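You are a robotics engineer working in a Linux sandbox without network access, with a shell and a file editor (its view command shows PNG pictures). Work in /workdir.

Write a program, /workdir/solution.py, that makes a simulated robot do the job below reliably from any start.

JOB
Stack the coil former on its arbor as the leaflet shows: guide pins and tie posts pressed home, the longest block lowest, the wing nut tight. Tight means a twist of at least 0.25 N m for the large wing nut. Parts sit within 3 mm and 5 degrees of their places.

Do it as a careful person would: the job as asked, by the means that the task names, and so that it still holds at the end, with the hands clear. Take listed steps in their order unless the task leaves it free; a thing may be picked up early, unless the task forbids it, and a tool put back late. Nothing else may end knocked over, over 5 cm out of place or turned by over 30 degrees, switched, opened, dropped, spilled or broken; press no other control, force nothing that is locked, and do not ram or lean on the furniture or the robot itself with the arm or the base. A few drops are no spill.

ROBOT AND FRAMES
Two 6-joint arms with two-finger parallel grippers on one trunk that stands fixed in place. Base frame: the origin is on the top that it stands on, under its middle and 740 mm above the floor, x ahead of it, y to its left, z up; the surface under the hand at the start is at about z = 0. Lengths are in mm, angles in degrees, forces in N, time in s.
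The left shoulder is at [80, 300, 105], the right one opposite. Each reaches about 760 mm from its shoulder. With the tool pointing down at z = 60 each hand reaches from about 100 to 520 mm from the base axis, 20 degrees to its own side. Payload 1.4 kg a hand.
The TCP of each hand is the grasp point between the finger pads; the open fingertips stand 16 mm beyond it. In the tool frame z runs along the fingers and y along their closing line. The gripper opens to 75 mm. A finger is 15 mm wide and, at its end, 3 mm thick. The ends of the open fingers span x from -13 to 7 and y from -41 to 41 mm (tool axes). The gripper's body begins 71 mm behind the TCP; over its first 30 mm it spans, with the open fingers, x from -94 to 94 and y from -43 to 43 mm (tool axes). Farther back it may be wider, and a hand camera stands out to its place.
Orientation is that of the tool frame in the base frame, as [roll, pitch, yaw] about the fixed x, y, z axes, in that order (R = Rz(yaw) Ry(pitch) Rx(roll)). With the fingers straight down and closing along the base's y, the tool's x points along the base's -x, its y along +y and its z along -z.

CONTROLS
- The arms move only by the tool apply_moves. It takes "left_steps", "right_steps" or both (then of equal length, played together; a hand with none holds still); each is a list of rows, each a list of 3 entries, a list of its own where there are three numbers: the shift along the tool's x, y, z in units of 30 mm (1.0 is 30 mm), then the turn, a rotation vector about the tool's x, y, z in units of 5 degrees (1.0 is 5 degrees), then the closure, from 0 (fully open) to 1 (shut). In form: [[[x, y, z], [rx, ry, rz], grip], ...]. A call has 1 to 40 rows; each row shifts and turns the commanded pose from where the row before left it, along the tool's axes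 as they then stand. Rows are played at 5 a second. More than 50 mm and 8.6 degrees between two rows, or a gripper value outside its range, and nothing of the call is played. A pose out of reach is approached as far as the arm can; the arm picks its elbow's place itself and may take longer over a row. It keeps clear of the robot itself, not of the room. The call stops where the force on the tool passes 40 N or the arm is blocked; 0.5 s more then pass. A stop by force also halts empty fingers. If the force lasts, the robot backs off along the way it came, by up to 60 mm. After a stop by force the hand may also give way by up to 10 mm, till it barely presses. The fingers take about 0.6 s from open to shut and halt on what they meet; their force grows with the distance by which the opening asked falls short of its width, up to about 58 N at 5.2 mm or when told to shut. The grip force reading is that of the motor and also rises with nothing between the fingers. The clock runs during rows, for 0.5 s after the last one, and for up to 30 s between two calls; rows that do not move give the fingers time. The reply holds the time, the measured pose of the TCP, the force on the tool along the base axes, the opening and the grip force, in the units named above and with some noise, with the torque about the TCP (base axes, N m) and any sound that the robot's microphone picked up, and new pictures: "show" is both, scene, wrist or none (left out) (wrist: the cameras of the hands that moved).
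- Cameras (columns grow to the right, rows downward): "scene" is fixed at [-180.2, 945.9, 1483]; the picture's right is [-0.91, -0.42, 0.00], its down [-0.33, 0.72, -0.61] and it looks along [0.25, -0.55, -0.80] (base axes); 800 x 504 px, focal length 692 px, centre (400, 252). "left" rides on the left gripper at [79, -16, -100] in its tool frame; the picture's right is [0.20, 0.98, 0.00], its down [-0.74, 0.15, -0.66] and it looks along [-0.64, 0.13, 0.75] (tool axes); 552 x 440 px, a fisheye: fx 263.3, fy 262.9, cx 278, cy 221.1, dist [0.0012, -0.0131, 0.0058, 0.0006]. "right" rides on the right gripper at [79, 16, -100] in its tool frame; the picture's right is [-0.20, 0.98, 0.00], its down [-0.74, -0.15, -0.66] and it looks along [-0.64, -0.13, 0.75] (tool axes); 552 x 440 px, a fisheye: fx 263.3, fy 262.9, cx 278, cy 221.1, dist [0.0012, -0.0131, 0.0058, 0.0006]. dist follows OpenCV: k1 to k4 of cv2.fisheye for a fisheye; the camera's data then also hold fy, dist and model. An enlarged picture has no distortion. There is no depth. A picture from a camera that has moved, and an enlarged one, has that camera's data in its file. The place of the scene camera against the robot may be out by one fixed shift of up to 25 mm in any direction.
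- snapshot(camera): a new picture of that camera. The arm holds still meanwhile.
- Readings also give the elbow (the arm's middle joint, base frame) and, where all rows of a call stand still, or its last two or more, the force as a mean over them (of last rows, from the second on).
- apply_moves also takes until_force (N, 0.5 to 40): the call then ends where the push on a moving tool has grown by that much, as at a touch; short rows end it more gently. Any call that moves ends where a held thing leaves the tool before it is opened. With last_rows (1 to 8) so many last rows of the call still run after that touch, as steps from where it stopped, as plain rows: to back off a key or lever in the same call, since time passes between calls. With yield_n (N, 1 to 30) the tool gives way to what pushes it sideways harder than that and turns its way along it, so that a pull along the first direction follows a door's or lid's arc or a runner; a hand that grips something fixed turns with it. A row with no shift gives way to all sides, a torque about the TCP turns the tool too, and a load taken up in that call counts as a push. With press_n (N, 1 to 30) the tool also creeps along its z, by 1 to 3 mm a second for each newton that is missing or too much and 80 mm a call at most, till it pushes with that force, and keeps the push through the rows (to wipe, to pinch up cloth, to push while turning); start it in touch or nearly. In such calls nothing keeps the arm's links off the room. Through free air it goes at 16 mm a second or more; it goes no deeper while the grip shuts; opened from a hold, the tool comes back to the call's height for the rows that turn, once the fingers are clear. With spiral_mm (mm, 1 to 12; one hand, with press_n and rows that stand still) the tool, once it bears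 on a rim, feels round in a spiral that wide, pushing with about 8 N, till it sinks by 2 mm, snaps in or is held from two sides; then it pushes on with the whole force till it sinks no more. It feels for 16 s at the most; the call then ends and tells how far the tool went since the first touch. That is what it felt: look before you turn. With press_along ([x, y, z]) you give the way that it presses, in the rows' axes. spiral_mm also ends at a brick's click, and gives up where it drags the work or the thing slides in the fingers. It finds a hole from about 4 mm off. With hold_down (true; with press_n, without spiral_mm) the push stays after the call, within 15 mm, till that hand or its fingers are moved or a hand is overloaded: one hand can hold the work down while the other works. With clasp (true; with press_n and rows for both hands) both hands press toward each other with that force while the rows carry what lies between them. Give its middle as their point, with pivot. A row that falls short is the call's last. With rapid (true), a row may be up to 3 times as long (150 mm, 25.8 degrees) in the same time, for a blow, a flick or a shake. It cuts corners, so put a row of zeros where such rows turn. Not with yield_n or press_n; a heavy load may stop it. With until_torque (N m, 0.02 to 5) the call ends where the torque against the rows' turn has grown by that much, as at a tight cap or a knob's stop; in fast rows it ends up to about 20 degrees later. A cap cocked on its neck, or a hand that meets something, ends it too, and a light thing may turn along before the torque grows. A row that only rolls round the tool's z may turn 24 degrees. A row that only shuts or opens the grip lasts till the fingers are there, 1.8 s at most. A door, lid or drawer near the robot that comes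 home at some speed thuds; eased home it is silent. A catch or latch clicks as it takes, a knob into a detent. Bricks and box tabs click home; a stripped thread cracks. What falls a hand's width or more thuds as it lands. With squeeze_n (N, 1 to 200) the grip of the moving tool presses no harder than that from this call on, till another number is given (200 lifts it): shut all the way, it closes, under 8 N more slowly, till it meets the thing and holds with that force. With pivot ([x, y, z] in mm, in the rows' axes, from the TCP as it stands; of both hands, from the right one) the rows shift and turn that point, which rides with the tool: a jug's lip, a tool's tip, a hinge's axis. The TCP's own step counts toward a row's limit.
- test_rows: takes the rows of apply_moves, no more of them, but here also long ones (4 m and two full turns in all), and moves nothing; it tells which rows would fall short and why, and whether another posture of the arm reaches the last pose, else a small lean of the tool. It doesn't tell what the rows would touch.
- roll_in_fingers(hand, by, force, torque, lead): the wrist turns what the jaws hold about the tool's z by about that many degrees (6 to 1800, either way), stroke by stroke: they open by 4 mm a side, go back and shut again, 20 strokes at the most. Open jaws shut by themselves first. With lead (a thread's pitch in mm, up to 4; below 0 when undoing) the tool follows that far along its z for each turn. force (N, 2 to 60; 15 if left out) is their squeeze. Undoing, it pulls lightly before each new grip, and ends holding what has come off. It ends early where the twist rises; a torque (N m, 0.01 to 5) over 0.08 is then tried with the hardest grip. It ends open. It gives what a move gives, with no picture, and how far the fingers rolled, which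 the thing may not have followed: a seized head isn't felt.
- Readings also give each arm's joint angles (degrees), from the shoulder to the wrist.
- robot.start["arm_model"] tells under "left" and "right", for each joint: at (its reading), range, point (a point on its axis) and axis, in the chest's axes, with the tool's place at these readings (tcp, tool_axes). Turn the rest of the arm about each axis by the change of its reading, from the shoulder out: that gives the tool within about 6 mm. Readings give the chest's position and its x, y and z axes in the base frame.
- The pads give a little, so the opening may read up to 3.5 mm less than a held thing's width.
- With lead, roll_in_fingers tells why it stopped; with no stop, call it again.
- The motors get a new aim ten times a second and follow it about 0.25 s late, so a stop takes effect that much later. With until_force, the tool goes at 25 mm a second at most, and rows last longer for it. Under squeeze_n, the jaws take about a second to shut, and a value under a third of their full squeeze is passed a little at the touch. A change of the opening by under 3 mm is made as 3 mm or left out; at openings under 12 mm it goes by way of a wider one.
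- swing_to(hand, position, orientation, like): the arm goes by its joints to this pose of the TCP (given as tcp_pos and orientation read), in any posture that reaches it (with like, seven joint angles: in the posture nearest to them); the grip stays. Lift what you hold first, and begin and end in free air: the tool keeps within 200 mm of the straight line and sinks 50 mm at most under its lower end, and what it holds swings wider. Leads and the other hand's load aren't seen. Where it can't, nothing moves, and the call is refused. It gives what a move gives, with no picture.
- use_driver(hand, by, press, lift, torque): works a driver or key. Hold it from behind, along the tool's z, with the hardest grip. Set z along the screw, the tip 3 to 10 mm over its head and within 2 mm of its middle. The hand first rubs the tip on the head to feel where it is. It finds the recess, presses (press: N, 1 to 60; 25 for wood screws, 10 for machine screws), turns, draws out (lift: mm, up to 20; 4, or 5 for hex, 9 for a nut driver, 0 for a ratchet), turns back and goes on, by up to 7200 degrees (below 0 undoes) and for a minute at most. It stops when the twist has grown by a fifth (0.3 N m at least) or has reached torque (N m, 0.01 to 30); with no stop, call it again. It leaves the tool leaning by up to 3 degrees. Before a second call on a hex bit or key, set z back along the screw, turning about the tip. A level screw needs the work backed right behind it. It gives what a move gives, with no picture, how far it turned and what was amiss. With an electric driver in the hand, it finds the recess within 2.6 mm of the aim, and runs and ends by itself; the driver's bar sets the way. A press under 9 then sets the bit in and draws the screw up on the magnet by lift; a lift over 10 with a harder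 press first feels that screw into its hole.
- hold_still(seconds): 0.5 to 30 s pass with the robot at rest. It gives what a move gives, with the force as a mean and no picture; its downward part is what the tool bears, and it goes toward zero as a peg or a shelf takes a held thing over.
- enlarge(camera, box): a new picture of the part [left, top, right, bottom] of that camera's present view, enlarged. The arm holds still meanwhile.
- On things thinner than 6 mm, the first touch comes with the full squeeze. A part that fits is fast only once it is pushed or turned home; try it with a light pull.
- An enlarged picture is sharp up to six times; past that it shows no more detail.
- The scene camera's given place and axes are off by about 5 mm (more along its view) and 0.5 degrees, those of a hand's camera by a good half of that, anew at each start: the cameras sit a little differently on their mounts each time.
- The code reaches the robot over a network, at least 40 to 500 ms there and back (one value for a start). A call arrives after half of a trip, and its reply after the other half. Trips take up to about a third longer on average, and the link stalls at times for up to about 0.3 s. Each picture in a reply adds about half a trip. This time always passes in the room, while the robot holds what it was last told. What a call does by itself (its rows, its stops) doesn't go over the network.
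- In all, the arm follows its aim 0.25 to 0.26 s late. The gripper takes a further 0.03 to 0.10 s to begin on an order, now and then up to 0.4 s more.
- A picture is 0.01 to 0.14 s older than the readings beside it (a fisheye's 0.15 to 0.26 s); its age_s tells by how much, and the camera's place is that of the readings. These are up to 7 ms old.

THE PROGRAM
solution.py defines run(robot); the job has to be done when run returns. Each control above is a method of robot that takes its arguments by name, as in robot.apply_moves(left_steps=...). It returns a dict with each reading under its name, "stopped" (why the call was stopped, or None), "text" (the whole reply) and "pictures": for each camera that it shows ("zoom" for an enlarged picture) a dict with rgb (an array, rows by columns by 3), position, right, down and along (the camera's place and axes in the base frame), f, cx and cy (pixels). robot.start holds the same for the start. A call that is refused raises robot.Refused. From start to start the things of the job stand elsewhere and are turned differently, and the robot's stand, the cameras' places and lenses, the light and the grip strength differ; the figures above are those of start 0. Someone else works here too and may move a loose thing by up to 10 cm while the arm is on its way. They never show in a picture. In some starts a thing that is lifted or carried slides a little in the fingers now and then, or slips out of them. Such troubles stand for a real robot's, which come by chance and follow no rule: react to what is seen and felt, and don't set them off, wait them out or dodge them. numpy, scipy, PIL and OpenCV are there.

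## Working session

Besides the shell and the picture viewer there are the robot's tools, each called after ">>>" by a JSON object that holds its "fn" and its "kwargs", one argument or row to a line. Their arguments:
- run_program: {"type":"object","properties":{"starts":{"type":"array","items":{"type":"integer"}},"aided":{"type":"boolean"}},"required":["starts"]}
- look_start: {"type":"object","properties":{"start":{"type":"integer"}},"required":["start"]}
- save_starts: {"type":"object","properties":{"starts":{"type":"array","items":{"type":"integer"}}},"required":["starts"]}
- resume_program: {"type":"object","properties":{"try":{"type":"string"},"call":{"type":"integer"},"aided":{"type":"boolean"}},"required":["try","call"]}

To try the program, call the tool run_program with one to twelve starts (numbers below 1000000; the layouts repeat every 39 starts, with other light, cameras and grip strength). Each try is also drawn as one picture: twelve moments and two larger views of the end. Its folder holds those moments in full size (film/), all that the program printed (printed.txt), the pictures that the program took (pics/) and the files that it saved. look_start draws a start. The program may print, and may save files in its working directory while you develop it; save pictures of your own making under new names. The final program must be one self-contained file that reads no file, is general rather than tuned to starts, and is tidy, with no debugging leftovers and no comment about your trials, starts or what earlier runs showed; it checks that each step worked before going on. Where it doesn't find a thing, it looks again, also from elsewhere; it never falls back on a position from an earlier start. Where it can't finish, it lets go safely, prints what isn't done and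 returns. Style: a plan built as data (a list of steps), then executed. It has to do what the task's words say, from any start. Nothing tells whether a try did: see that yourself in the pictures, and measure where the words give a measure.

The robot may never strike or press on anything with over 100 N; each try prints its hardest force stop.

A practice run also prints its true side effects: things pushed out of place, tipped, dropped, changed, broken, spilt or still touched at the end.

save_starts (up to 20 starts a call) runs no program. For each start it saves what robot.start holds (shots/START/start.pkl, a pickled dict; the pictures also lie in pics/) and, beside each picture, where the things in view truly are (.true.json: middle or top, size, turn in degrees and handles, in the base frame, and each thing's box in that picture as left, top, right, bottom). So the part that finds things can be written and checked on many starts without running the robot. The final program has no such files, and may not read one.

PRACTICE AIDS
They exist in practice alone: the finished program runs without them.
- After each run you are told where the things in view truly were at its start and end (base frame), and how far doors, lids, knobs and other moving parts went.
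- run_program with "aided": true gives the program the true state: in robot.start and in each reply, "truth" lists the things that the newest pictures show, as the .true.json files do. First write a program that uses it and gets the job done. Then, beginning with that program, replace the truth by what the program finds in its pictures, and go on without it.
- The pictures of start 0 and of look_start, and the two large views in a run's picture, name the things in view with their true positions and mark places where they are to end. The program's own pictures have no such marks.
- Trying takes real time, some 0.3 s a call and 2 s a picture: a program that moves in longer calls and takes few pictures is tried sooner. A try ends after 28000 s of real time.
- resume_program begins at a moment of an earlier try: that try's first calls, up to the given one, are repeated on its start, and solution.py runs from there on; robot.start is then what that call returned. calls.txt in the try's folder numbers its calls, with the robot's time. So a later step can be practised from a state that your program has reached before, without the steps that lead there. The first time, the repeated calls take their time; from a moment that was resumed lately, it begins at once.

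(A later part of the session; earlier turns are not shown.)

```bash
cd /workdir; cat src/50_vision.py src/55_things.py
```

```text
# ------------------------------------------------------------------------------------------------------ seeing

FIELD_OF_VIEW = 59.5                    # from the axis to the rim of the lens


@dataclass
class Fit:
    """A shape fitted to edges.  What the edges alone tell about a further motion is rows @ motion = values."""
    pose: np.ndarray
    support: float                      # the share of the expected edges that is there
    seen: float                         # the share of the outline that is in view
    rows: np.ndarray = None
    values: np.ndarray = None


class View:
    """A hand camera's picture, with the camera's pose and the joint angles at which it was taken."""

    def __init__(self, hand, picture):
        self.hand, self.picture = hand, picture
        self.joints, self.gripper = hand.joints, gripper(round(hand.opening))
        self.pose = hand.model.camera(hand.joints)
        self.image = cv2.GaussianBlur(picture["rgb"].astype(np.float32) * hand.balance, (0, 0), 0.7)

    @property
    def eye(self):
        return where(self.pose)

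    @property
    def tool(self):
        return self.pose @ inverse(self.hand.model.lens())

    def pixels(self, points):
        picture, local = self.picture, carry(inverse(self.pose), points)
        if picture.get("model") == "fisheye":
            radius = norm(local[..., :2]) + 1e-9
            angle = np.arctan2(radius, local[..., Z])
            scale = angle * np.polyval([*picture["dist"][::-1], 1], np.minimum(angle, 1.3) ** 2) / radius
        else:
            scale = 1 / np.maximum(local[..., Z], 1)
        focal = [picture["f"], picture.get("fy", picture["f"])]
        return local[..., :2] * scale[..., None] * focal + [picture["cx"], picture["cy"]]

    def frames(self, points):
        """Which points fall inside the picture."""
        pixels, size = self.pixels(points), np.array(self.image.shape[1::-1])
        ahead = unit(points - self.eye) @ self.pose[:3, Z] > math.cos(FIELD_OF_VIEW * RAD)
        return ahead & ((pixels > 3) & (pixels < size - 4)).all(-1)

    def with_gripper(self, blockers):
        """Blockers are (shape, pose, allowance); None stands for none, not even the camera's own gripper."""
        return [] if blockers is None else [(self.gripper, self.tool, 1.0), *blockers]

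    def shows(self, points, blockers):
        """Which points are in plain view."""
        shown = self.frames(points)
        for shape, pose, grow in self.with_gripper(blockers):
            back = inverse(pose)
            shown[shown] = ~shape.hides(carry(back, self.eye), carry(back, points[shown]), grow)
        return shown

    def cover(self, blockers):
        """A mask of the pixels that the gripper and the blockers take up."""
        mask = np.zeros(self.image.shape[:2], np.float32)
        for shape, pose, _ in self.with_gripper(blockers):
            for hull in shape.hulls:
                corners = carry(pose, hull.points[hull.vertices])
                points = np.linspace(corners, corners[:, None], 5).reshape(-1, 3) if len(corners) < 20 else corners
                points = points[unit(points - self.eye) @ self.pose[:3, Z] > 0.1]
                if len(points) > 2:
                    cv2.fillConvexPoly(mask, cv2.convexHull(self.pixels(points).astype(np.int32)), 1)
        return cv2.dilate(mask, np.ones((5, 5)))

    def sample(self, image, pixels):
        """The image's values at pixels that are given as a table of (column, row)."""
        return cv2.remap(image, pixels.astype(np.float32), None, cv2.INTER_LINEAR, borderMode=cv2.BORDER_CONSTANT)

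    def grain(self):
        """The direction of the edge at each pixel, as cosine and sine of twice its angle; zero where there is none."""
        dx, dy = (cv2.Sobel(self.image, cv2.CV_32F, *order, scale=1 / 8) for order in ((1, 0), (0, 1)))
        xx, xy, yy = ((a * b).sum(2) for a, b in ((dx, dx), (dx, dy), (dy, dy)))
        return np.dstack([xx - yy, 2 * xy]) / (xx + yy + 5 ** 2)[..., None]

    def expect(self, shape, pose, blockers):
        """The shape's edge points that should show, their pixels and normals, and their share of the outline."""
        edges = shape.outline(carry(inverse(pose), self.eye))
        shown = self.shows(carry(pose, edges[:, 0]), blockers)
        points, directions = edges[shown, 0], edges[shown, 1]
        pixels = self.pixels(carry(pose, points))
        along = unit(self.pixels(carry(pose, points + 0.1 * directions)) - pixels)
        return points, pixels, along[:, ::-1] * [1, -1], shown.sum() / max(len(shown), 1)

    def agreement(self, pixels, normals, shifts=np.zeros((1, 2))):
        """How well the picture's edges run like the expected ones, for each shift of them and each point."""
        twice = np.column_stack([normals[:, 0] ** 2 - normals[:, 1] ** 2, 2 * normals[:, 0] * normals[:, 1]])
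        return (self.sample(self.grain, pixels + shifts[:, None]) * twice).sum(-1)

    def nearest_edges(self, pixels, normals, reach):
        """How far along its normal each pixel is from an edge; not a number where none is within reach."""
        steps = np.arange(-reach - 1, reach + 1.01, 0.5)
        line = pixels[:, None] + steps[:, None] * normals[:, None]
        aside = normals[:, None, ::-1] * [1, -1]
        profile = sum(self.sample(self.image, line + k * aside) for k in (-1, 0, 1)) / 3
        slope, steps = norm(profile[:, 2:] - profile[:, :-2]), steps[2:-2]
        before, here, after = slope[:, :-2], slope[:, 1:-1], slope[:, 2:]
        peaks = (here >= after) & (here > before) & (here > 4)
        rating = peaks * np.minimum(here, 20 + 0.15 * here) * np.exp(-0.5 * (steps / (0.8 * reach)) ** 2)
        best = np.arange(len(pixels)), rating.argmax(1)
        fine = 0.25 * (before - after)[best] / np.minimum((before - 2 * here + after)[best], -1e-6)
        return np.where(peaks[best], steps[best[1]] + fine, np.nan)

    def rate_shifts(self, shape, pose, reach, blockers):
        """How well the shape fits when it is shifted by up to reach mm across the picture.

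        Returns three axes, the last of them along the line of sight, and a square table over the first two.
        """
        points, pixels, normals, seen = self.expect(shape, pose, blockers)
        if len(points) < 15:
            return None
        middle = carry(pose, points.mean(0))
        axes = np.linalg.svd([middle - self.eye])[2][::-1]
        scale = self.pixels(middle + axes[:2]) - self.pixels(middle)
        steps = np.linspace(-reach, reach, 2 * min(math.ceil(reach * norm(scale).max() / 1.5), 22) + 1)
        thin = slice(None, None, 1 + len(pixels) // 200)
        ratings = self.agreement(pixels[thin], normals[thin], np.column_stack(grid(steps, steps)) @ scale).mean(1)
        return axes, ratings.reshape(len(steps), -1) * min(1, 0.4 + 0.8 * seen)


def align(shape, guesses, reach, views, blockers=()):
    """Shift each guess by up to reach mm to where it fits the views best; best guesses first."""
    rated = []
    for guess in guesses:
        tables = list(filter(None, (view.rate_shifts(shape, guess, reach, blockers) for view in views)))
        if tables:
            steps = np.linspace(-reach, reach, len(tables[0][1]))
            moves = np.column_stack(grid(steps, steps, steps if tables[1:] else 0)) @ tables[0][0]
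            ratings = -0.05 * norm(moves) / reach
            for axes, table in tables:
                cells = np.rint((axes[:2] @ moves.T / reach + 1).clip(0, 2) * (len(table) // 2)).astype(int)
                ratings += table[tuple(cells)]
            rated.append((ratings.max(), shift(*moves[ratings.argmax()]) @ guess))
    return [guess for _, guess in sorted(rated, key=lambda entry: -entry[0])]


def fit(shape, start, frame, spread, views, blockers=(), reaches=(6, 4, 3, 2, 2), guess=None):
    """Fit a shape to the edges in the views.

    It is expected at start, give or take the spread: shifts along and turns about the axes of the frame.
    The search begins at the guess.
    """
    back = inverse(frame)
    motion = np.zeros(6) if guess is None else untwist(back @ guess @ inverse(start) @ frame)
    placed = lambda: frame @ twist(motion) @ back @ start
    for reach in reaches:
        matches, supported, seen = [], [], []
        for view in views:
            points, pixels, normals, share = view.expect(shape, placed(), blockers)
            seen.append(share)
            if len(points) >= 8:
                offsets = view.nearest_edges(pixels, normals, reach)
                supported.append(np.mean((abs(offsets) < 1) & (view.agreement(pixels, normals)[0] > 0.25)))
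                found = np.isfinite(offsets)
                matches.append((view, points[found], normals[found], ((pixels * normals).sum(1) + offsets)[found]))
        if not matches:
            return Fit(start, 0.0, 0.0)
        for _ in range(3):
            rows, misses = [], []
            for view, points, normals, targets in matches:
                points = carry(placed(), points)
                probes = points + np.vstack([np.zeros(3), 0.01 * frame[:3, :3].T])[:, None]
                places = (view.pixels(probes) * normals).sum(-1)
                slopes = (places[1:] - places[0]).T / 0.01
                miss = targets - places[0]
                weight = 2 * min(1, 8 / math.sqrt(len(miss) + 1)) / np.hypot(1, miss / (0.2 * reach))
                levers = carry(back, points) - motion[:3]
                rows.append(weight[:, None] * np.hstack([slopes, np.cross(levers, slopes) * RAD]))
                misses.append(weight * miss)
            rows = np.vstack(rows)
            values = np.concatenate(misses) + rows @ motion
            motion = np.linalg.solve(rows.T @ rows + np.diag(1 / np.square(spread)), rows.T @ values)
    return Fit(placed(), np.mean(np.sqrt(supported)) ** 2, max(seen), rows, values - rows @ motion)


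class Calibration:
    """Works out both arms' errors, and the arbor's place, from all sightings of the arbor and of the fingers."""

    NOISE = np.array([0.25] * 3 + [0.08] * 3)           # of a camera's pose, beyond what the arm's model explains

    def __init__(self, hands, arbor):
        self.hands, self.arbor = hands, arbor
        self.sightings = {hand: [] for hand in hands}

    def add(self, view, found, of_arbor=True):
        """Keep a fit that was made in the camera's frame."""
        basis, rows = np.linalg.qr(found.rows)
        damping = inverse(np.linalg.cholesky(np.eye(6) + (rows * self.NOISE ** 2) @ rows.T))
        self.sightings[view.hand].append((view.joints, of_arbor, inverse(found.pose) @ view.pose,
                                          damping @ rows, damping @ basis.T @ found.values))

    def misses(self, hand, errors, arbor):
        """For each set of errors and each sighting, how far they disagree."""
        joints, of_arbor, seen, rows, values = map(np.array, zip(*self.sightings[hand]))
        errors = errors[:, None]
        expected = np.where(of_arbor[:, None, None], inverse(hand.model.camera(joints, errors)) @ arbor[:, None],
                            inverse(hand.model.lens(errors)))
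        return (rows @ untwist(expected @ seen)[..., None])[..., 0] - values

    def solve(self, rounds=2, freedom=100.0):
        """Improve the errors; the arbor's place may change by about so much with them."""
        size = len(ArmModel.SPREAD)
        probes = 1e-3 * np.vstack([np.zeros(size + 3), np.eye(size + 3)])
        level = lambda moves: shift(moves[..., 0], moves[..., 1]) @ self.arbor.pose @ turn(Z, moves[..., 2])
        for _ in range(rounds):
            spread = np.concatenate([ArmModel.SPREAD, ArmModel.SPREAD, [freedom] * 3])
            rows = [np.diag(1 / spread)]
            values = [-np.concatenate([hand.model.errors for hand in self.hands] + [np.zeros(3)]) / spread]
            for n, hand in enumerate(self.hands):
                if self.sightings[hand]:
                    misses = self.misses(hand, hand.model.errors + probes[:, :size], level(probes[:, size:]))
                    lengths = norm(misses[0])
                    misses /= np.hypot(1, lengths / max(4, 2 * np.median(lengths)))[:, None]
                    block = np.zeros((misses[0].size, len(spread)))
                    block[:, np.r_[n * size:(n + 1) * size, -3:0]] = (misses[1:] - misses[0]).reshape(size + 3, -1).T
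                    rows.append(block / 1e-3)
                    values.append(-misses[0].ravel())
            step = np.linalg.lstsq(np.vstack(rows), np.concatenate(values), rcond=None)[0]
            for n, hand in enumerate(self.hands):
                hand.model.errors = hand.model.errors + step[n * size:(n + 1) * size]
            self.arbor.pose = level(step[-3:])


# ------------------------------------------------------------------------------------------------------ things

TINTS = {       # about 1 on a thing of that colour and 0 on the table, whatever the brightness
    "red": lambda r, g, b: (r - g - np.maximum(g - b, 0)) / (r + g) / 0.12,
    "yellow": lambda r, g, b: (np.minimum(r, g) - b) / (g + b) / 0.15,
    "green": lambda r, g, b: (g - np.maximum(r, b)) / (g + b) / 0.1,
    "blue": lambda r, g, b: ((b - r) / (b + r) - 0.15) / 0.3,
    "grey": lambda r, g, b: 1.3 - np.maximum(abs(b - r), abs(g - r)) / (b + r) / 0.1,
}


@dataclass(eq=False)
class Kind:
    """A sort of thing.  Its frame has z up as it stands in the finished former, and the origin at its foot."""
    name: str
    shape: Shape
    tint: str = "grey"
    rests: list = field(default_factory=lambda: [np.eye(4)])    # how it lies on the table, over the origin
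    period: int = 180                   # the turn after which it looks the same as it lies
    width: float = 0.0                  # between the pads
    grips: list = ()                    # poses of the tool in its frame
    spin: int = 180                     # the step in which a grip may go round it
    chords: list = ()                   # where else it can be lifted: (point, turn from crosswise, width)

    @property
    def long_axis(self):
        return X if self.spin == 180 else Z


@dataclass(eq=False)
class Thing:
    kind: Kind
    pose: np.ndarray = None             # None while its place isn't known
    placed: bool = False

    @property
    def middle(self):
        return carry(self.pose, self.kind.shape.middle)


def bottom(kind, pose):
    return carry(pose, kind.shape.corners)[:, Z].min()


def resting(shape, tilt):
    """The pose in which a shape, tilted so, lies on the table over the origin."""
    middle = carry(tilt, shape.middle)
    return shift(-middle[X], -middle[Y], -carry(tilt, shape.corners)[:, Z].min()) @ tilt


def pinch(lean, depth):
    """A leaning tool whose pads are centred on the origin and reach so far below it."""
    tool = tool_pose(0, lean)
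    rim = carry(tool, [(9, 0, -45), (7, 0, 16), (-4, 0, 16), (-26, 0, -13)])
    low = rim[:, Z].argmin()
    ends = [np.interp(rim[low, Z] + depth, side[:, Z], side[:, X]) for side in (rim[low::-1], rim[low:])]
    return shift(-np.mean(ends), 0, -rim[low, Z] - depth) @ tool


def lying_grips(height, depth, tilts):
    """Grips on a turned piece that lies on its side, with the fingers tilted toward its foot."""
    return [shift(z=height) @ turn(Y, -90) @ turn(Z, heading) @ pinch(sign * tilt, depth)
            for tilt in tilts for heading, sign in ((180, 1), (0, -1))]


def flat(name, tint, size, radius, bores, offsets):
    holes = [(x, z, bores[x != 0]) for x in (-20, 0, 20) for z in (0, size[Z])]
    grips = [shift(x, 0, size[Z] / 2) @ pinch(lean, 4) for x in offsets for lean in (-30, -15, 0, 15, 25, 30, 35, 40)]
    chords = [((x * (size[X] / 2 - radius), 0, size[Z] / 2), 0, size[Y]) for x in (-1, 0, 1)]
    return Kind(name, Shape([slab(*size[:2], radius, 0, size[Z])], holes), tint, width=size[Y], grips=grips, chords=chords)


def block(colour, tint, length, width):
    reach = (length - width) / 2 - 6
    return flat(colour + " block", tint, (length, width, 12), 0.465 * width, (10.8, 7), (-reach, 0, reach))


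BASE_TOP, SHAFT = 48.0, 120.0
ARBOR = Kind("arbor", Shape([slab(166, 56, 20, -14, 0), lathe((5, 0), (5, SHAFT - 1), (4, SHAFT))],
                            [(x, 0, 6.15) for x in (-70, -20, 20, 70)], step=4, spacing=4), rests=[shift(z=BASE_TOP)])
PLATE = flat("plate", "red", (116, 56, 5), 24, (11, 7.2), (-15, 0, 15))
PLATE.rests = [shift(z=14), shift()]
RED, YELLOW, GREEN = block("red", "red", 100, 44), block("yellow", "yellow", 90, 40), block("green", "green", 80, 36)
BLUE, WHITE = block("blue", "blue", 70, 32), block("white", "grey", 60, 28)

PIN = Kind("guide pin", Shape([lathe((1.75, 0), (3, 1.25), (3, 106.75), (1.75, 108))], spacing=3), width=6, spin=15)
PIN.rests = [resting(PIN.shape, turn(Y, 90))]
PIN.grips = [shift(z=height) @ tool_pose(0, lean) @ shift(z=-5) for height in (80, 96) for lean in range(-30, 61, 10)]
PIN.grips += lying_grips(90, 2.5, (-30, 0, 20, 30, 40))
PIN.chords = [((0, 0, z), 0, 6) for z in (15, 54, 93)]

POST = Kind("tie post", Shape([lathe((1.7, 0), (3, 1.3), (3, 10)), lathe((6.5, 10), (6.5, 22), (4.5, 24)),
                               lathe((4.5, 24), (4.5, 29)), lathe((4.5, 29), (6.5, 31), (6.5, 39), (5.5, 40))],
                              step=1.5, spacing=3), "yellow", period=360, width=13, spin=15)
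POST.rests = [resting(POST.shape, turn(Y, 90))]
POST.grips = lying_grips(34, 5, (-40, -20, 0, 10, 20, 25, 30, 35, 40))
POST.chords = [((0, 0, 16), 0, 13), ((0, 0, 34), 0, 13)] + [((0, y, 20), 90, 40) for y in (0, -3.5, 3.5)]

WING = [(8, 13), (16, 16), (25, 25.6), (25, 34), (21.3, 36), (15.4, 35.7), (6.8, 22.6)]
NUT = Kind("wing nut", Shape([lathe((12.5, 0), (12.5, 12)), lathe((9.6, 12), (9.6, 23))]
                             + [np.array([[s * r, y, z] for r, z in WING for y in (-1.5, 1.5)]) for s in (1, -1)],
                             [(0, 0, 11.8)], step=1.5, spacing=3), period=360, width=25, spin=15)
NUT.rests = [resting(NUT.shape, turn(Y, tilt) @ turn(Z, spin)) for tilt, spin in ((103, 90), (91, 67), (91, 113), (0, 0))]
NUT.grips = lying_grips(4, 6, (-40, -25, -10, 0, 10, 20, 30, 40)) + [shift(z=8) @ pinch(lean, 6) for lean in (20, 35)]
NUT.chords = [((0, 0, 5), 0, 25)]

PIN_BLOCK = Kind("pin block", Shape([box((-42.5, 42.5), (-20, 20), (0, 30))], [(x, 30, 7) for x in (-25, 25)]), "yellow")
POST_BLOCK = Kind("post block", Shape([box((-45, 45), (-20, 20), (0, 16))], [(x, 16, 7) for x in (-25, 25)]), "yellow")
RIBS = Kind("plate's rest", Shape([box((-70, 70), (-44, 44), (-14, -8))]
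                                  + [box((x - 3, x + 3), (-44, 44), (-8, 0)) for x in (-29, 29)]))
SOCKET = Kind("socket", Shape([box((-46, 46), (-41, 41), (-48, -14)), box((-70, 70), (-20, 20), (-48, -40))], spacing=6))
LEAFLET = Kind("leaflet", Shape([box((0, 1), (-212, 212), (0, 297))], step=8, spacing=10))
BENCH = np.array([(-450, -612), (395, 612)])            # its corners, from the arbor; walls stand ahead and right

LOOKALIKES = (PIN_BLOCK, POST_BLOCK, YELLOW)
LOOSE = {PLATE: 6, PIN_BLOCK: 1, POST_BLOCK: 1, RED: 1, YELLOW: 1, GREEN: 1, BLUE: 1, WHITE: 1, NUT: 1, POST: 2, PIN: 2}
```

```bash
cd /workdir; cat src/65_search.py src/70_world.py
```

```text
# --------------------------------------------------------------------------------------------- finding things

LYING = (5, 5, 1.2, 0.8, 0.8, 7)        # how far a thing that lies on the table may be from a guess
LEANING = (8, 8, 8, 10, 10, 10)         # and one that has fallen onto something


def tint_of(kind, colours):
    return TINTS[kind.tint](*np.moveaxis(colours + 8, -1, 0))


def looks_like(kind, view, pose, blockers):
    """How much of its tint the picture has where a thing of this kind would be."""
    shape = kind.shape
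    points = shape.cloud[~shape.hides(carry(inverse(pose), view.eye), shape.cloud, -0.3)]
    points = carry(pose, points)
    points = points[view.shows(points, blockers)]
    return np.median(tint_of(kind, view.sample(view.image, view.pixels(points)[None]))) if len(points) else 0.0


@functools.lru_cache(maxsize=None)
def footprints(kind, cell):
    """Filters that answer to the kind's outline on a map with cells of this size, for a ring of turns."""
    half = int((kind.shape.radius + 14) / cell)
    filters = {}
    for yaw in range(0, 180, 15):
        inside = np.zeros((2 * half + 1,) * 2, np.uint8)
        for hull in kind.shape.hulls:
            corners = carry(turn(Z, yaw) @ kind.rests[0], hull.points)[:, :2] / cell + half
            cv2.fillConvexPoly(inside, cv2.convexHull(corners.round().astype(np.int32)), 1)
        away = cv2.distanceTransform(1 - inside, cv2.DIST_L2, 3) * cell
        around = (away > 4) & (away < 13)
        filters[yaw] = np.float32(inside / inside.sum() - around / around.sum())
    return filters


def blobs(kind, view, cover, height, bench):
    """Places and turns at which a map of the table at this height shows the kind's colour and outline."""
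    cell = 2.5
    x, y = np.meshgrid(*(np.arange(max(view.eye[axis] - 400, low), min(view.eye[axis] + 400, high), cell)
                         for axis, (low, high) in enumerate(bench.T)))
    points = np.stack([x, y, np.full(x.shape, height)], -1)
    pixels = view.pixels(points)
    usable = view.frames(points) & (unit(view.eye - points)[..., Z] > 0.4) & (view.sample(cover, pixels) < 0.1)
    tints = np.float32(tint_of(kind, view.sample(view.image, pixels)).clip(0, 1) * usable)
    filters = footprints(kind, cell)
    answers = np.array([cv2.filter2D(tints, -1, kernel, borderType=cv2.BORDER_CONSTANT) for kernel in filters.values()])
    best = answers.max(0) * usable
    while best.max() > 0.2:
        at = np.unravel_index(best.argmax(), best.shape)
        yield x[at], y[at], list(filters)[answers[(slice(None), *at)].argmax()]
        best[np.hypot(x - x[at], y - y[at]) < 0.8 * kind.shape.radius] = 0


def best_fit(kind, view, guesses, reach, spreads, blockers, tries=3):
    """The best supported fit that starts from one of the guesses; a later spread has to fit clearly better."""
    starts, best = [], Fit(np.eye(4), 0.0, 0.0)
    for pose in align(kind.shape, guesses, reach, [view], blockers)[:tries]:
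        middle = carry(pose, kind.shape.middle)
        guess = min(guesses, key=lambda guess: 1e4 * abs(guess - pose)[:3, :3].sum()
                    + abs(where(guess - pose) @ unit(carry(guess, kind.shape.middle) - view.eye)))
        slide = (middle - view.eye) * (carry(guess, kind.shape.middle) - middle)[Z] / (middle - view.eye)[Z]
        starts.append((shift(*slide) @ pose, shift(*middle + slide)))
    for n, spread in enumerate(spreads):
        found = max((fit(kind.shape, *start, spread, [view], blockers) for start in starts),
                    key=lambda found: found.support, default=best)
        if found.support > best.support + 0.12 * n:
            best = found
        if best.support > 0.7:
            break
    return best


def guesses_at(kind, place, yaw=None):
    """Poses of a thing that lies on this place, turned about so or in any way."""
    if yaw is None or kind is NUT:
        yaws = range(0, kind.period, 15)
    else:
        yaws = [yaw + half + off for half in range(0, kind.period, 180) for off in (-7, 0, 7)]
    return [shift(*place) @ turn(Z, each) @ rest for rest in kind.rests for each in yaws]


def face_height(kind):
    """The height above the table of what a camera mostly sees of a lying thing."""
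    top = carry(kind.rests[0], kind.shape.hulls[0].points)[:, Z].max()
    return top if kind.rests[0][Z, Z] > 0.9 else top / 2


def search(kind, view, blockers, bench, count, spread=LYING):
    """Fits for the likeliest places of this kind on the bare table; at most so many places are tried."""
    for x, y, yaw in itertools.islice(blobs(kind, view, view.cover(blockers), face_height(kind), bench), count):
        yield best_fit(kind, view, guesses_at(kind, (x, y), yaw), 12, [spread], blockers)


def search_fallen(kind, view, blockers, bench, below):
    """Fits for a thing that may also lie on the tray or on other things: below where it fell, or by its colour."""
    points = np.vstack([carry(pose, shape.cloud) for shape, pose, _ in blockers])
    cover = view.cover([body for body in blockers if body[0] is not RIBS.shape])
    coloured = itertools.islice(blobs(kind, view, cover, face_height(kind), bench), 2)
    for *place, reach in [(*below[:2], 45), *((x, y, 25) for x, y, _ in coloured)]:
        heights = points[(norm(points[:, :2] - place) < kind.shape.radius) & (points[:, Z] < 55), Z]
        levels = np.unique(np.percentile([0, *heights], (0, 70, 100)) // 4.5) * 4.5
        ray = (view.eye - (*place, 0)) / view.eye[Z]
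        guesses = [guess for level in levels for guess in guesses_at(kind, (*place, 0) + level * ray)]
        yield best_fit(kind, view, guesses, reach, [LYING, LEANING], blockers, 5)


# ------------------------------------------------------------------------------------------------------- world

TALLEST, LOWEST_FLIGHT = 120.0, 10.0    # floors for the hands while something is lost, and while nothing is
UNSEEN = Kind("unseen", Shape([box((280, 430), (-260, 260), (110, BASE_TOP + SHAFT)),     # arbor and leaflet
                               box((530, 570), (-450, 450), (110, 260))], step=20, spacing=20))


def steepness(sight):
    return np.degrees(np.arcsin(-sight[..., Z]))


class World:
    """The two hands and all that is known about the table."""

    def __init__(self, robot):
        self.hands = [Hand(robot, "left"), Hand(robot, "right")]
        self.arbor = Thing(ARBOR)
        self.things = [self.arbor, Thing(UNSEEN, np.eye(4))]
        self.things += [Thing(kind) for kind, count in LOOSE.items() for _ in range(count)]
        self.bench = np.array([(-60.0, -420.0), (680.0, 420.0)])
        self.floor = TALLEST            # the hands stay above this
        self.last_seen = None           # where a thing was that has been lost
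        self.setbacks = 0               # in the present step; each of them leads to other grips and viewpoints
        self.calibration = Calibration(self.hands, self.arbor)

    def other(self, hand):
        return self.hands[hand is self.hands[0]]

    def all(self, kind):
        return [thing for thing in self.things if thing.kind is kind]

    def lost(self, kind):
        return [thing for thing in self.all(kind) if thing.pose is None]

    def bodies(self, without=()):
        """All that stands or lies somewhere, as (shape, pose, allowance)."""
        held = [hand.held for hand in self.hands]
        bodies = [(thing.kind.shape, thing.pose, 0.3 if thing.placed or thing is self.arbor else 2.0)
                  for thing in self.things if thing.pose is not None and thing not in (*without, *held)]
        return bodies + ([] if self.arbor.pose is None else [(SOCKET.shape, self.arbor.pose, -0.5)])

    def blockers(self, *without):
        """All that may hide something from a camera."""
        loads = [(hand.held.kind.shape, hand.load, 1.5) for hand in self.hands
                 if hand.held not in (None, *without)]
        return self.bodies(without) + loads + [(gripper(round(hand.opening)), hand.pose, 1.0) for hand in self.hands]

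    def go(self, hand, joints, opening=None):
        """Take a free way to these joint angles, first setting the fingers to the opening if one is given."""
        if opening:
            hand.prepare_grip(opening)
        if abs(joints - hand.joints).max() > 2:
            hand.follow(Space(self, hand).route(joints), CARRY if hand.held else TRAVEL)
        elif hand.grip_is_due:
            hand.play([hand.aim])
        if not hand.anchored:
            hand.anchor()

    def look_at(self, hand, target, distances, cost, blockers=()):
        self.go(hand, Space(self, hand).vantage(np.asarray(target, float), distances, cost, blockers), OPEN)
        return View(hand, hand.picture())

    def closeup(self, hand, point, span):
        """An enlarged view of about so many mm round a point."""
        whole = View(hand, hand.first_picture)
        half = np.clip(span / 2 / norm(point - whole.eye) * whole.picture["f"], 46, 150)
        centre = np.clip(whole.pixels(point), half, np.array(whole.image.shape[1::-1]) - half)
        return View(hand, hand.picture(np.concatenate([centre - half, centre + half]).round().astype(int).tolist()))

    # -- getting to know the arms

    def sight_fingers(self, view):
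        """Learn from the open fingers how the camera sits on its mount."""
        shape = Shape(fingers(view.hand.opening, 2), step=2)
        guesses = [shift(*view.pose[:3, Z] * depth) @ view.tool for depth in range(-8, 9, 2)]
        found = max((fit(shape, view.tool, view.pose, ArmModel.SPREAD[9:15], [view], None, guess=guess)
                     for guess in align(shape, guesses, 6, [view], None)[:3]), key=lambda found: found.support)
        if found.support > 0.3:
            self.calibration.add(view, found, of_arbor=False)

    def sight_arbor(self, view, start, doubt, blockers=()):
        """Fit the arbor in the camera's frame; the camera's place and aim are in doubt by so many degrees."""
        tilts = np.linspace(-doubt, doubt, 5 if doubt > 2 else 3 if doubt > 0.5 else 1) * (doubt > 0.5)
        guesses = [start @ turn(X, a) @ turn(Y, b) @ turn(Z, c) for a in tilts for b in tilts for c in tilts[::2]]
        spread = doubt * np.array([4, 4, 4, 1, 1, 1])
        return max((fit(ARBOR.shape, start, view.pose, spread, [view], blockers, guess=guess)
                    for guess in align(ARBOR.shape, guesses, 2 + 7 * doubt, [view], blockers)[:6]),
                   key=lambda found: found.support, default=Fit(start, 0.0, 0.0))

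    def find_arbor(self, hand):
        for y in (0, 130, -130, 260, -260, 60, -60):
            view = self.look_at(hand, (360, y, 80), (330, 370, 410, 450),
                                lambda joints, sight: abs(steepness(sight) - 48) + 0.1 * norm(joints - REST))
            for rough in search(ARBOR, view, [], self.bench, 5, (20, 20, 15, 4, 4, 6)):
                if rough.support > 0.4:
                    level = shift(*where(rough.pose)[:2], BASE_TOP) @ turn(Z, yaw_of(rough.pose) % 180)
                    found = self.sight_arbor(view, level, 5)
                    if found.support > 0.72 and found.seen > 0.6:
                        self.arbor.pose = level
                        self.calibration.add(view, found)
                        self.calibration.solve(4)
                        return view
        raise Setback("the arbor was not found")

    def calibrate(self, hand, views):
        """Look at the arbor from postures as unlike as can be, and correct the arm's model by what is seen."""
        def cost(joints, sight):
            unlike = cdist(joints * weights, np.array([REST] + [view.joints for view in views]) * weights).min(1)
            return np.maximum(abs(steepness(sight) - 42) - 17, 0) * 5 - unlike

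        weights = np.array([1, 1, 0.8, 0.6, 0.8, 0.4])
        for _ in range(12):
            self.bench = BENCH + where(self.arbor.pose)[:2]
            with contextlib.suppress(Setback):
                self.go(hand, Space(self, hand).vantage(carry(self.arbor.pose, (0, 0, 45)), (230, 280, 330), cost))
            views.append(View(hand, hand.picture()))
            known = sum(of_arbor for _, of_arbor, *_ in self.calibration.sightings[hand])
            found = self.sight_arbor(views[-1], self.arbor.pose, (6, 4, 3, 2, 1.5, 1)[min(known, 5)])
            if found.support > 0.7:
                self.calibration.add(views[-1], found)
                self.sight_fingers(views[-1])
                self.calibration.solve(3)
                if known >= 6:
                    return views
        raise Setback(f"the {hand.name} camera does not make out the arbor")

    def get_ready(self):
        """Calibrate both arms, and find the leaflet, which leans back behind the arbor, and the parts."""
        left, right = self.hands
        for hand in self.hands:
            hand.anchor()
            self.sight_fingers(View(hand, hand.first_picture))
        self.go(right, REST)
        views = self.calibrate(left, [self.find_arbor(left)])
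        self.go(left, REST)
        views += self.calibrate(right, [])
        self.things.remove(self.all(UNSEEN)[0])
        for view in views:
            view.pose = view.hand.model.camera(view.joints)
        starts = [shift(*where(self.arbor.pose)[:2]) @ shift(x, y) @ turn(Y, 30)
                  for x in (170, 190, 210) for y in range(-100, 101, 25)]
        fits = [fit(LEAFLET.shape, start, shift(*where(start)), (20, 20, 1, 0.3, 1, 5), views, self.bodies(),
                    (12, 10, 7, 4, 2)) for start in starts]
        self.things.append(Thing(LEAFLET, max(fits, key=lambda found: found.support).pose))
        self.find_lost()

    # -- finding the loose things

    def locate(self, kind, pose, view, blockers, reaches=(6,)):
        """The fit for a thing that should be near this pose, if the view bears that out."""
        middle = shift(*carry(pose, kind.shape.middle))
        guesses = [middle @ turn(Z, by) @ inverse(middle) @ pose for by in (-5, 0, 5)]
        if kind is NUT:
            guesses += guesses_at(kind, (*where(middle)[:2], bottom(kind, pose)))
        spreads = [LYING] if self.last_seen is None else [LYING, LEANING]
        found = max((best_fit(kind, view, guesses, reach, spreads, blockers, 6 if kind is NUT else 2) for reach in reaches),
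                    key=lambda found: found.support)
        if found.support > 0.55 and found.seen > 0.5 and looks_like(kind, view, found.pose, blockers) > 0.2:
            return found
        return None

    def locate_pin(self, pose, view, blockers, reach=3):
        """Likewise for a pin that stands in its block, where it may lean a little."""
        neck = pose @ shift(z=20)
        guesses = [neck @ turn(X, a) @ turn(Y, b) @ shift(z=-20) for a in (-2.5, 0, 2.5) for b in (-2.5, 0, 2.5)]
        spread = (reach / 2, reach / 2, reach / 3, 2.5, 2.5, 0.01)
        found = max((fit(PIN.shape, pose, neck, spread, [view], blockers, guess=guess)
                     for guess in align(PIN.shape, guesses, reach, [view], blockers)[:4]),
                    key=lambda found: found.support, default=Fit(pose, 0.0, 0.0))
        return found if found.support > 0.55 else None

    def spot(self, kind, view):
        """Give lost things of this kind a place where the view, and a closer one, show them."""
        fallen = self.last_seen is not None
        candidates = search(kind, view, self.blockers(), self.bench, len(self.lost(kind)) + 2)
        if fallen:
            candidates = itertools.chain(candidates, search_fallen(kind, view, self.blockers(), self.bench, self.last_seen))
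        for found in candidates:
            blockers = self.blockers()
            middle = carry(found.pose, kind.shape.middle)
            gap = min(shape.distance(carry(inverse(pose), [middle]))[0] for shape, pose, _ in blockers)
            if (found.support < 0.4 or found.seen < 0.6 or gap < (0.5 if fallen else 3)
                    or looks_like(kind, view, found.pose, blockers) < 0.2):
                continue
            if kind.shape.radius < 30 or found.support < 0.8 or kind in LOOKALIKES or fallen:
                close = self.closeup(view.hand, middle, 200)
                found = self.locate(kind, found.pose, close, blockers)
                if found and kind in LOOKALIKES:
                    rivals = [best_fit(rival, close, guesses_at(rival, middle[:2], yaw_of(found.pose)), 14, [LYING], blockers)
                              for rival in LOOKALIKES if rival is not kind]
                    if found.support < max([0.65] + [rival.support for rival in rivals]):
                        continue
            if found:
                self.lost(kind)[0].pose = found.pose
                if kind is PLATE and found.pose[Z, 3] > 7 and not fallen:
                    self.things.append(Thing(RIBS, found.pose))
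                if not self.lost(kind):
                    return

    def spot_pins(self, view):
        """Give lost pins a place where they stand in their block."""
        block = self.all(PIN_BLOCK)[0].pose
        for x in (-25, 25):
            pose = block @ shift(x, 0, 5)
            taken = any(pin.pose is not None and norm(where(pin.pose) - where(pose)) < 10 for pin in self.all(PIN))
            blockers = self.blockers()
            if self.lost(PIN) and not taken and view.shows(carry(pose, [(0, 0, 40), (0, 0, 108)]), blockers).all():
                found = self.locate_pin(pose, self.closeup(view.hand, carry(pose, (0, 0, 65)), 180), blockers)
                if found:
                    self.lost(PIN)[0].pose = found.pose

    def survey(self, near, radius, steep):
        """Look the table over, down at this angle and outward from a point, until every loose thing has been found."""
        x, y = grid(*(np.arange(low + 30, high - 20, 40) for low, high in self.bench.T))
        cells = np.column_stack([x, y, np.full(len(x), 10)])
        reach = np.min([norm(cells - arm_base(side)) for side in (1, -1)], 0)
        tall = [body for body in self.bodies() if carry(body[1], body[0].corners)[:, Z].max() > 32]
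        room = np.min([shape.distance(carry(inverse(pose), cells + (0, 0, up))) for shape, pose, _ in tall for up in (0, 30)], 0)
        cells = cells[(reach > 90) & (reach < 680) & (cells[:, X] > 20) & (room > 5) & (norm((cells - near)[:, :2]) < radius)]
        unseen = np.ones(len(cells), bool)
        while unseen.any() and any(self.lost(kind) for kind in LOOSE):
            crowd = (cdist(cells, cells[unseen]) < 170).sum(1)
            best = np.argmax(np.where(unseen, np.sqrt(crowd) - norm((cells - near)[:, :2]) / 90, -np.inf))
            hand = self.hands[int(cells[best, Y] < 0)]
            unseen &= norm(cells - cells[best]) > 50
            try:
                self.floor = TALLEST
                self.go(self.other(hand), REST)
                view = self.look_at(hand, cells[best], (260, 300, 340, 380, 420), lambda joints, sight: (
                    abs(steepness(sight) - steep) + 0.1 * norm(joints - hand.joints)), tall)
            except Setback:
                continue
            finally:
                self.floor = LOWEST_FLIGHT
            for kind in LOOSE:
                if kind is PIN and not self.lost(PIN_BLOCK):
                    self.spot_pins(view)
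                if self.lost(kind) and (kind is not PIN or self.last_seen is not None):
                    self.spot(kind, view)
            ring = cells[:, None] + [(40, 0, 0), (-40, 0, 0), (0, 40, 0), (0, -40, 0)]
            clear = view.shows(ring.reshape(-1, 3), []).reshape(-1, 4).all(1)
            unseen &= ~(clear & view.shows(cells, tall) & (unit(view.eye - cells)[:, Z] > 0.65))

    def find_lost(self):
        """Search round where something was last seen, farther with each setback, or else the whole table."""
        for n, steep in enumerate(np.roll((62, 50, 72), -(self.setbacks // 2))):
            if self.last_seen is None:
                self.survey(where(self.arbor.pose), np.inf, steep)
            else:
                self.survey(self.last_seen, 100 if n else 150 * self.setbacks, steep)
            if len(self.lost(PIN)) == LOOSE[PIN] and n < 2:
                self.all(PIN_BLOCK)[0].pose = self.all(POST_BLOCK)[0].pose = None
```

```bash
cd /workdir; cat src/75_grasps.py src/80_handling.py
```

```text
# ----------------------------------------------------------------------------------------------- choosing grips

ABOVE = 40.0                            # a hand looks at a thing from so far above its grip


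@dataclass
class Step:
    """One part and its seat.  Heights are those of the part's foot above the arbor's base."""
    action: object
    kind: Kind
    x: float                            # along the base
    rim: float                          # where it first meets the arbor
    free: float                         # at or below which it may be let go
    home: float                         # where it ends
    slack: float                        # how much higher it may be seen and still count as there


@dataclass
class Grasp:
    rating: float
    hand: Hand = None
    thing: Thing = None
    grip: np.ndarray = None             # the tool in the thing's frame
    width: float = None                 # between the pads
    opening: float = None               # on the way there


@dataclass
class Placing:
    rating: float
    seat: np.ndarray = None             # the thing's pose at height zero
    low: float = None                   # how far down the hand can take it


def spins(kind):
    return turn(Z, np.arange(0, 360, kind.spin))


def most_upright(tools):
    """Which of these tool poses points down most, with the fingers most level."""
    return np.argmin(tools[:, Z, Z] + 2 * abs(tools[:, Z, Y]))


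def ajar(kind, by):
    return min(kind.width + by, OPEN)


def picking_space(world, hand, thing, without=()):
    """The room for taking a thing up; what it lies on counts as the floor."""
    level = bottom(thing.kind, thing.pose)
    stands = thing.kind.long_axis == Z and thing.pose[Z, Z] > 0.9 or level > 25
    return Space(world, hand, without, REST, 0 if stands else min(level, 0.85 * level))


def plan_placing(space, arbor, step, grip):
    """How a hand with this grip best puts the part on the arbor."""
    seats = arbor @ shift(step.x) @ spins(step.kind)
    opening = ajar(step.kind, 8)
    crosswise = -4 * abs((seats @ grip)[:, :3, Y] @ arbor[:3, Y]) * (step.kind is PIN)
    rating, n = space.best_way(seats @ grip, shift(z=np.linspace(step.free, step.rim + 10, 4)), opening, crosswise)
    if n is None:
        return Placing(rating)
    low = step.free
    for height in np.arange(step.home, step.free, 3)[::-1]:
        joints = space.hand.model.joints(shift(z=height) @ seats[n] @ grip)
        if leeway(joints) < 3 or space.clearance(joints, opening) < 4:
            break
        low = height
    return Placing(rating - 0.3 * (low - step.home), seats[n], low)


def plan_picking(space, thing, grip, rise):
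    """How a hand best takes this grip on a thing that is then to rise by so much."""
    kind = thing.kind
    grips = spins(kind) @ grip
    tools = thing.pose @ grips
    fingers_open = gripper(round(ajar(kind, 14)))
    fits = np.array([fingers_open.distance(carry(inverse(each), kind.shape.cloud)).min() > 1.5 for each in grips])
    level = np.where(fits & (abs(tools[:, Z, Y]) < 0.3), -30 * abs(tools[:, Z, Y]), -np.inf)
    rating, n = space.best_way(tools, shift(z=np.linspace(0, rise, 4)), ajar(kind, 20), level)
    return Grasp(rating) if n is None else Grasp(rating, space.hand, thing, grips[n], kind.width, ajar(kind, 18))


def plan_moving(world, thing):
    """How a lying thing is best lifted just to be moved; for that the fingers may be askew, or come in at a slant."""
    half, skew, roll, lean = grid((0, 180), range(-30, 31, 15), range(-20, 21, 10), range(-45, 61, 15))
    whim = np.random.default_rng(world.setbacks).uniform(0, 3 * world.setbacks, len(half))
    bonus = whim - (abs(skew) + abs(roll)) / 2 - abs(lean) / 10
    best = Grasp(-np.inf)
    for hand in world.hands:
        space = picking_space(world, hand, thing)
        for point, quarter, width in thing.kind.chords:
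            centre = carry(thing.pose, point)
            pinches = {each: (pinch(each, min(4, centre[Z] - space.floor + 0.5)), pinch(each, 2.5)) for each in set(lean)}
            tools = (shift(*centre) @ turn(Z, yaw_of(thing.pose, thing.kind.long_axis) + quarter + half + skew)
                     @ turn(X, roll) @ [pinches[each][int(rolled != 0)] for each, rolled in zip(lean, roll)])
            for opening in np.minimum(width + np.array([18, 26, 10]), OPEN):
                rating, n = space.best_way(tools, shift(z=np.linspace(0, ABOVE, 4)), opening, bonus, best.rating)
                if n is not None:
                    best = Grasp(rating, hand, thing, inverse(thing.pose) @ tools[n], width, opening)
    return best


def plan_regrasp(world, hand, step):
    """A free place on the table where this hand can lay its load, so that it can be taken with a better grip."""
    kind = hand.held.kind
    rests = np.vstack([rest @ (turn(Z, (0, 180)) if kind is NUT else spins(kind)) for rest in kind.rests])
    tilt = resting(kind.shape, rests[most_upright(rests @ inverse(hand.hold))])
    tilt = shift(z=max(-carry(tilt @ inverse(hand.hold), hand.shape.corners)[:, Z].min(), 0)) @ tilt
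    x, y, yaw = grid(np.arange(120, 521, 40), np.arange(-480, 481, 40), np.arange(0, 360, 30))
    spots = shift(x, y) @ turn(Z, yaw) @ tilt
    here = Space(world, hand, others=REST, floor=0)
    outline = here.points[here.points[:, Z] < 60][::3, :2]
    gaps = cdist(where(spots[::12])[:, :2], outline).min(1).repeat(12) - kind.shape.radius
    spots = spots[(gaps > 15) & (y > world.bench[0, Y] + 120)]
    rises = shift(z=np.linspace(0, ABOVE, 3))
    room = leeway(hand.model.joints(rises[:, None] @ spots @ inverse(hand.hold))).min(0)
    bonus = np.where(room > 5, np.minimum(room, 15) - norm(where(spots) - where(world.arbor.pose)) / 100, -np.inf)
    spaces = {taker: Space(world, taker, others=REST, floor=0) for taker in world.hands}
    ends = [(plan_placing(spaces[taker], world.arbor.pose, step, grip).rating, taker, grip)
            for taker in world.hands for grip in kind.grips]
    for rating, taker, grip in sorted(ends, key=lambda end: -end[0]):
        grips = spins(kind) @ grip
        grip = grips[most_upright(tilt @ grips)]
        for _ in range(8 if np.isfinite(rating) else 0):
            rating, n = spaces[taker].best_way(spots @ grip, rises, ajar(kind, 20), bonus)
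            if n is None:
                break
            if here.best_way(spots[[n]] @ inverse(hand.hold), rises, min(hand.opening + 16, OPEN))[1] is not None:
                return spots[n]
            bonus[n] = -np.inf
    raise Setback(f"there is no place to take the {kind.name} anew")


# ---------------------------------------------------------------------------------------------------- handling

IN_HAND = (2, 0.7, 2, 1, 4, 1)          # how far a held thing may be from where it was, in the tool frame
POOR = -15.0                            # a grip that rates lower is worth a detour


class Handler(World):
    """Takes parts up and brings them to the arbor."""

    def spare(self, kind):
        """The things of this kind that are known and not yet in place."""
        return [thing for thing in self.all(kind) if thing.pose is not None and not thing.placed]

    def holder(self):
        return next((hand for hand in self.hands if hand.held), None)

    def depth(self, step, pose):
        """How far past the step's rim a part at this pose has gone onto the arbor; zero if it is elsewhere."""
        x, y, z = where(inverse(self.arbor.pose @ shift(step.x)) @ pose)
        return max(step.rim - z, 0.0) if math.hypot(x, y) < 8 and z > step.home - 8 else 0.0

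    @contextlib.contextmanager
    def foreseeing(self, steps):
        """Plan as if these steps were done."""
        parts = [Thing(step.kind, self.arbor.pose @ shift(step.x, 0, step.home), True) for step in steps]
        self.things += parts
        try:
            yield
        finally:
            self.things = [thing for thing in self.things if thing not in parts]

    def choose(self, step):
        """The best grip on a part for this step, of those that also suit the arbor."""
        things = [thing for thing in self.spare(step.kind) if self.depth(step, thing.pose)] or self.spare(step.kind)
        whim = np.random.default_rng(self.setbacks)
        options = []
        for hand in self.hands:
            space = Space(self, hand, things, REST, 0)
            options += [(plan_placing(space, self.arbor.pose, step, grip).rating - norm(where(grip)[:2]) / 3
                         + whim.uniform(0, 3 * self.setbacks), hand, grip) for grip in step.kind.grips]
        spaces = {(hand, thing): picking_space(self, hand, thing, [thing]) for hand in self.hands for thing in things}
        best = Grasp(-np.inf)
        for rating, hand, grip in sorted(options, key=lambda option: -option[0]):
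            for thing in things if rating + 15 > best.rating else ():
                grasp = plan_picking(spaces[hand, thing], thing, grip, max(ABOVE, self.depth(step, thing.pose) + 10))
                grasp.rating += rating - norm(thing.middle - arm_base(hand.side)) / 40
                best = max(best, grasp, key=lambda grasp: grasp.rating)
        return best

    def look_again(self, hand, thing):
        """Bring a loose thing's pose up to date from close by; it is lost if it should show and doesn't."""
        view, blockers = self.closeup(hand, thing.middle, 170), self.blockers(thing)
        if thing.kind is PIN and thing.pose[Z, Z] > 0.9:
            found = self.locate_pin(thing.pose, view, blockers, 9)
        else:
            found = self.locate(thing.kind, thing.pose, view, blockers, (6, 18))
        if not found and view.expect(thing.kind.shape, thing.pose, blockers)[3] < 0.6:
            return
        if not found:
            self.mislay(thing)
            raise Setback(f"the {thing.kind.name} is no longer where it was")
        thing.pose = found.pose

    def mislay(self, thing):
        """Forget where a thing is; with a pin that stood in its block, also the block and the other pin."""
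        block = self.all(PIN_BLOCK)[0]
        self.last_seen = thing.middle
        if thing.kind is PIN and block.pose is not None and norm(where(thing.pose) - where(block.pose)) < 32:
            for each in (block, *self.spare(PIN)):
                each.pose = None
        thing.pose = None

    def seize(self, grasp):
        """Look at the thing from above its grip, go down and shut the fingers on it."""
        hand, thing, kind = grasp.hand, grasp.thing, grasp.thing.kind
        self.go(self.other(hand), REST)
        planned = thing.pose @ grasp.grip
        self.go(hand, hand.model.joints(shift(z=ABOVE) @ planned), grasp.opening)
        self.look_again(hand, thing)
        grips = spins(kind) @ grasp.grip
        grip = grips[np.argmin(abs(thing.pose @ grips - planned)[:, :3, :3].sum((1, 2)))]
        tool = thing.pose @ grip
        if strides(np.array([planned, tool]))[0] > 40 or norm(where(tool) - where(planned)) > 10:
            raise Setback(f"the {kind.name} lies otherwise than it did")
        hand.line(shift(z=20) @ tool, tool, pace=GENTLE)
        if norm(where(hand.pose) - where(tool)) > 1.8:
            hand.line(tool)
        hand.grip(0)
        if not grasp.width - 4.5 < hand.opening < (grasp.width + grasp.opening) / 2:
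            hand.prepare_grip(grasp.opening)
            hand.line(shift(z=ABOVE) @ tool)
            raise Setback(f"the fingers did not close well on the {kind.name}")
        hand.held, hand.hold, hand.snapped = thing, inverse(grip), False
        return hand

    def slide(self, hand, start, rise):
        """Move the load straight up or down from a pose, in stages so that the arm is not wound up if it catches;
        returns whether it got there."""
        for stage in np.linspace(0, rise, math.ceil(abs(rise) / 22) + 1)[1:]:
            tool = shift(z=stage) @ start @ inverse(hand.hold)
            for _ in range(3):
                hand.line(tool, pace=GENTLE, free=False, rest=0)
                self.check_grip(hand)
                if (tool - hand.pose)[Z, 3] * np.sign(rise) < 7:
                    break
                hand.relax()
                hand.line(shift(z=-28 * np.sign(rise)) @ tool, pace=GENTLE, free=False, rest=0)
            else:
                return False
        return True

    def lift(self, hand, step):
        """Raise the load off the table, or off the arbor, and see how it sits in the fingers."""
        depth = self.depth(step, hand.load)
        if depth and not self.slide(hand, hand.load, depth + 10):
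            self.let_go(hand)
            raise Setback(f"the {step.kind.name} sticks on the arbor")
        if bottom(step.kind, hand.load) < 35:
            hand.line(shift(z=ABOVE) @ hand.pose)
        self.sight_load(hand)

    def check_grip(self, hand):
        if hand.has_dropped:
            raise Setback(f"the {hand.held.kind.name} slipped out of the fingers")

    def true_view(self, hand, point, span):
        """An enlarged view whose pose is corrected by what it shows of the arbor."""
        view = self.closeup(hand, point, span)
        found = self.sight_arbor(view, self.arbor.pose, 0.25, self.blockers(self.arbor))
        if found.support > 0.5:
            view.pose = self.arbor.pose @ inverse(found.pose) @ view.pose
        return view

    def sight_load(self, hand, watched=False):
        """See how the thing sits in the fingers; with the other hand watching, against the arbor."""
        self.check_grip(hand)
        kind, start = hand.held.kind, hand.load
        middle = carry(start, kind.shape.middle)
        views = [self.true_view(each, middle, 150) for each in self.hands] if watched else [self.closeup(hand, middle, 150)]
        blockers, fits = self.blockers(hand.held), [Fit(start, 0.0, 0.0)]
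        for slack, enough in ((1, 0.6), (3, 0.42)):
            tilts = np.arange(-4 * slack, 4 * slack + 1) * 70 / kind.shape.radius
            depths = (0,) if watched else np.arange(1 - slack, slack, 2) * 3
            guesses = [shift(*views[0].pose[:3, Z] * depth) @ hand.pose @ turn(Y, tilt) @ hand.hold
                       for tilt in tilts for depth in depths]
            spread = np.multiply(IN_HAND, [slack, 1, slack, 1, slack, 1])
            fits += [fit(kind.shape, start, hand.pose, spread, views, blockers, guess=guess)
                     for guess in align(kind.shape, guesses, 3 * slack, views, blockers)[:4]]
            found = max(fits, key=lambda found: found.support)
            if found.support > enough:
                hand.hold = inverse(hand.pose) @ found.pose
                return
        raise Setback(f"the {kind.name} does not show well in the fingers")

    def withdraw(self, hand, distance=55.0):
        """Take the open fingers away from what they are round: upward or backward, whichever has more room."""
        space, ways = Space(self, hand, floor=0), []
        for share in np.linspace(0, 1, 5):
            way = unit((1 - share) * np.array([0, 0, 1.0]) - share * hand.pose[:3, Z])
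            path = hand.model.joints(shift(*np.outer(way, np.linspace(0, distance, 8)[1:])) @ hand.pose)
            path = path[np.minimum.accumulate(leeway(path)) > 1]
            gaps = np.array([space.clearance(joints, hand.opening) for joints in path])
            ways.append((np.where(gaps < 2, 20 * (gaps - 2), 5 + gaps.clip(max=10)).sum(), path))
        hand.follow([hand.joints, *max(ways, key=lambda way: way[0])[1]], SLOW)

    def let_go(self, hand):
        thing = hand.held
        thing.pose, hand.held = hand.load, None
        hand.prepare_grip(min(hand.opening + 14, OPEN))
        return thing

    def put_down(self, hand, pose):
        thing, tool = hand.held, pose @ inverse(hand.hold)
        self.go(self.other(hand), REST)
        self.go(hand, hand.model.joints(shift(z=ABOVE) @ tool))
        self.check_grip(hand)
        hand.line(shift(z=-2) @ tool, pace=GENTLE, free=False)
        self.let_go(hand).pose = pose
        hand.line(shift(z=ABOVE) @ tool)
        self.look_again(hand, thing)

    def move_out(self, grasp, step, earlier=()):
        """Lay a part where it can be gripped well for its step, also once the earlier steps are done."""
        if grasp.hand is None:
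            raise Setback(f"no {step.kind.name} lies where it can be gripped")
        hand = self.seize(grasp)
        hand.line(shift(z=ABOVE) @ hand.pose)
        self.check_grip(hand)
        with self.foreseeing(earlier):
            pose = plan_regrasp(self, hand, step)
        self.put_down(hand, pose)

    def move_in_time(self, step, earlier):
        """Move the step's parts away from the arbor if the earlier steps would leave little room to grip them."""
        if self.holder():
            self.put_down(self.holder(), plan_regrasp(self, self.holder(), step))
        for thing in self.spare(step.kind):
            if norm(thing.middle - where(self.arbor.pose)) < 220:
                with self.foreseeing(earlier):
                    later = plan_moving(self, thing).rating
                now = plan_moving(self, thing) if later < 3 else Grasp(later)
                if now.rating > later + 2:
                    self.move_out(now, step, earlier)

    def fetch(self, step):
        """Get the step's part into a hand that can seat it; returns the hand and how."""
        for _ in range(4):
            hand = self.holder()
            if hand is None:
                grasp = self.choose(step)
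                if grasp.rating < POOR:
                    rough = max((plan_moving(self, thing) for thing in self.spare(step.kind) if thing.middle[Z] < 40),
                                key=lambda grasp: grasp.rating, default=Grasp(-np.inf))
                    if grasp.hand is None or rough.rating > grasp.rating + 25:
                        self.move_out(rough, step)
                        continue
                hand = self.seize(grasp)
            self.lift(hand, step)
            placing = plan_placing(Space(self, hand, (), REST, 0), self.arbor.pose, step, inverse(hand.hold))
            if placing.seat is not None:
                return hand, placing
            self.put_down(hand, plan_regrasp(self, hand, step))
        raise Setback(f"the {step.kind.name} was not got into a good grip")

    def watch(self, hand, target, postures):
        """Put the other hand's camera where it sees the target from another side than this hand's does.

        This hand is going to take the postures, the first of them while it is watched.
        """
        watcher = self.other(hand)
        tool = hand.model.tool(postures[0])
        own = np.cross(tool[:3, Y], (0, 0, 1))
        blockers = self.bodies() + [(hand.shape, shift(z=rise) @ tool, 4) for rise in (-10, 0, 15)]
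        space = Space(self, watcher, others=[hand.joints, *postures])
        steep = (30, 48, 14)[self.setbacks % 3]
        self.go(watcher, space.vantage(target, (180, 215, 250, 300), lambda joints, sight: (
            abs(steepness(sight) - steep) + 50 * abs(sight @ own) + 0.05 * norm(joints - watcher.joints)), blockers), OPEN)
```

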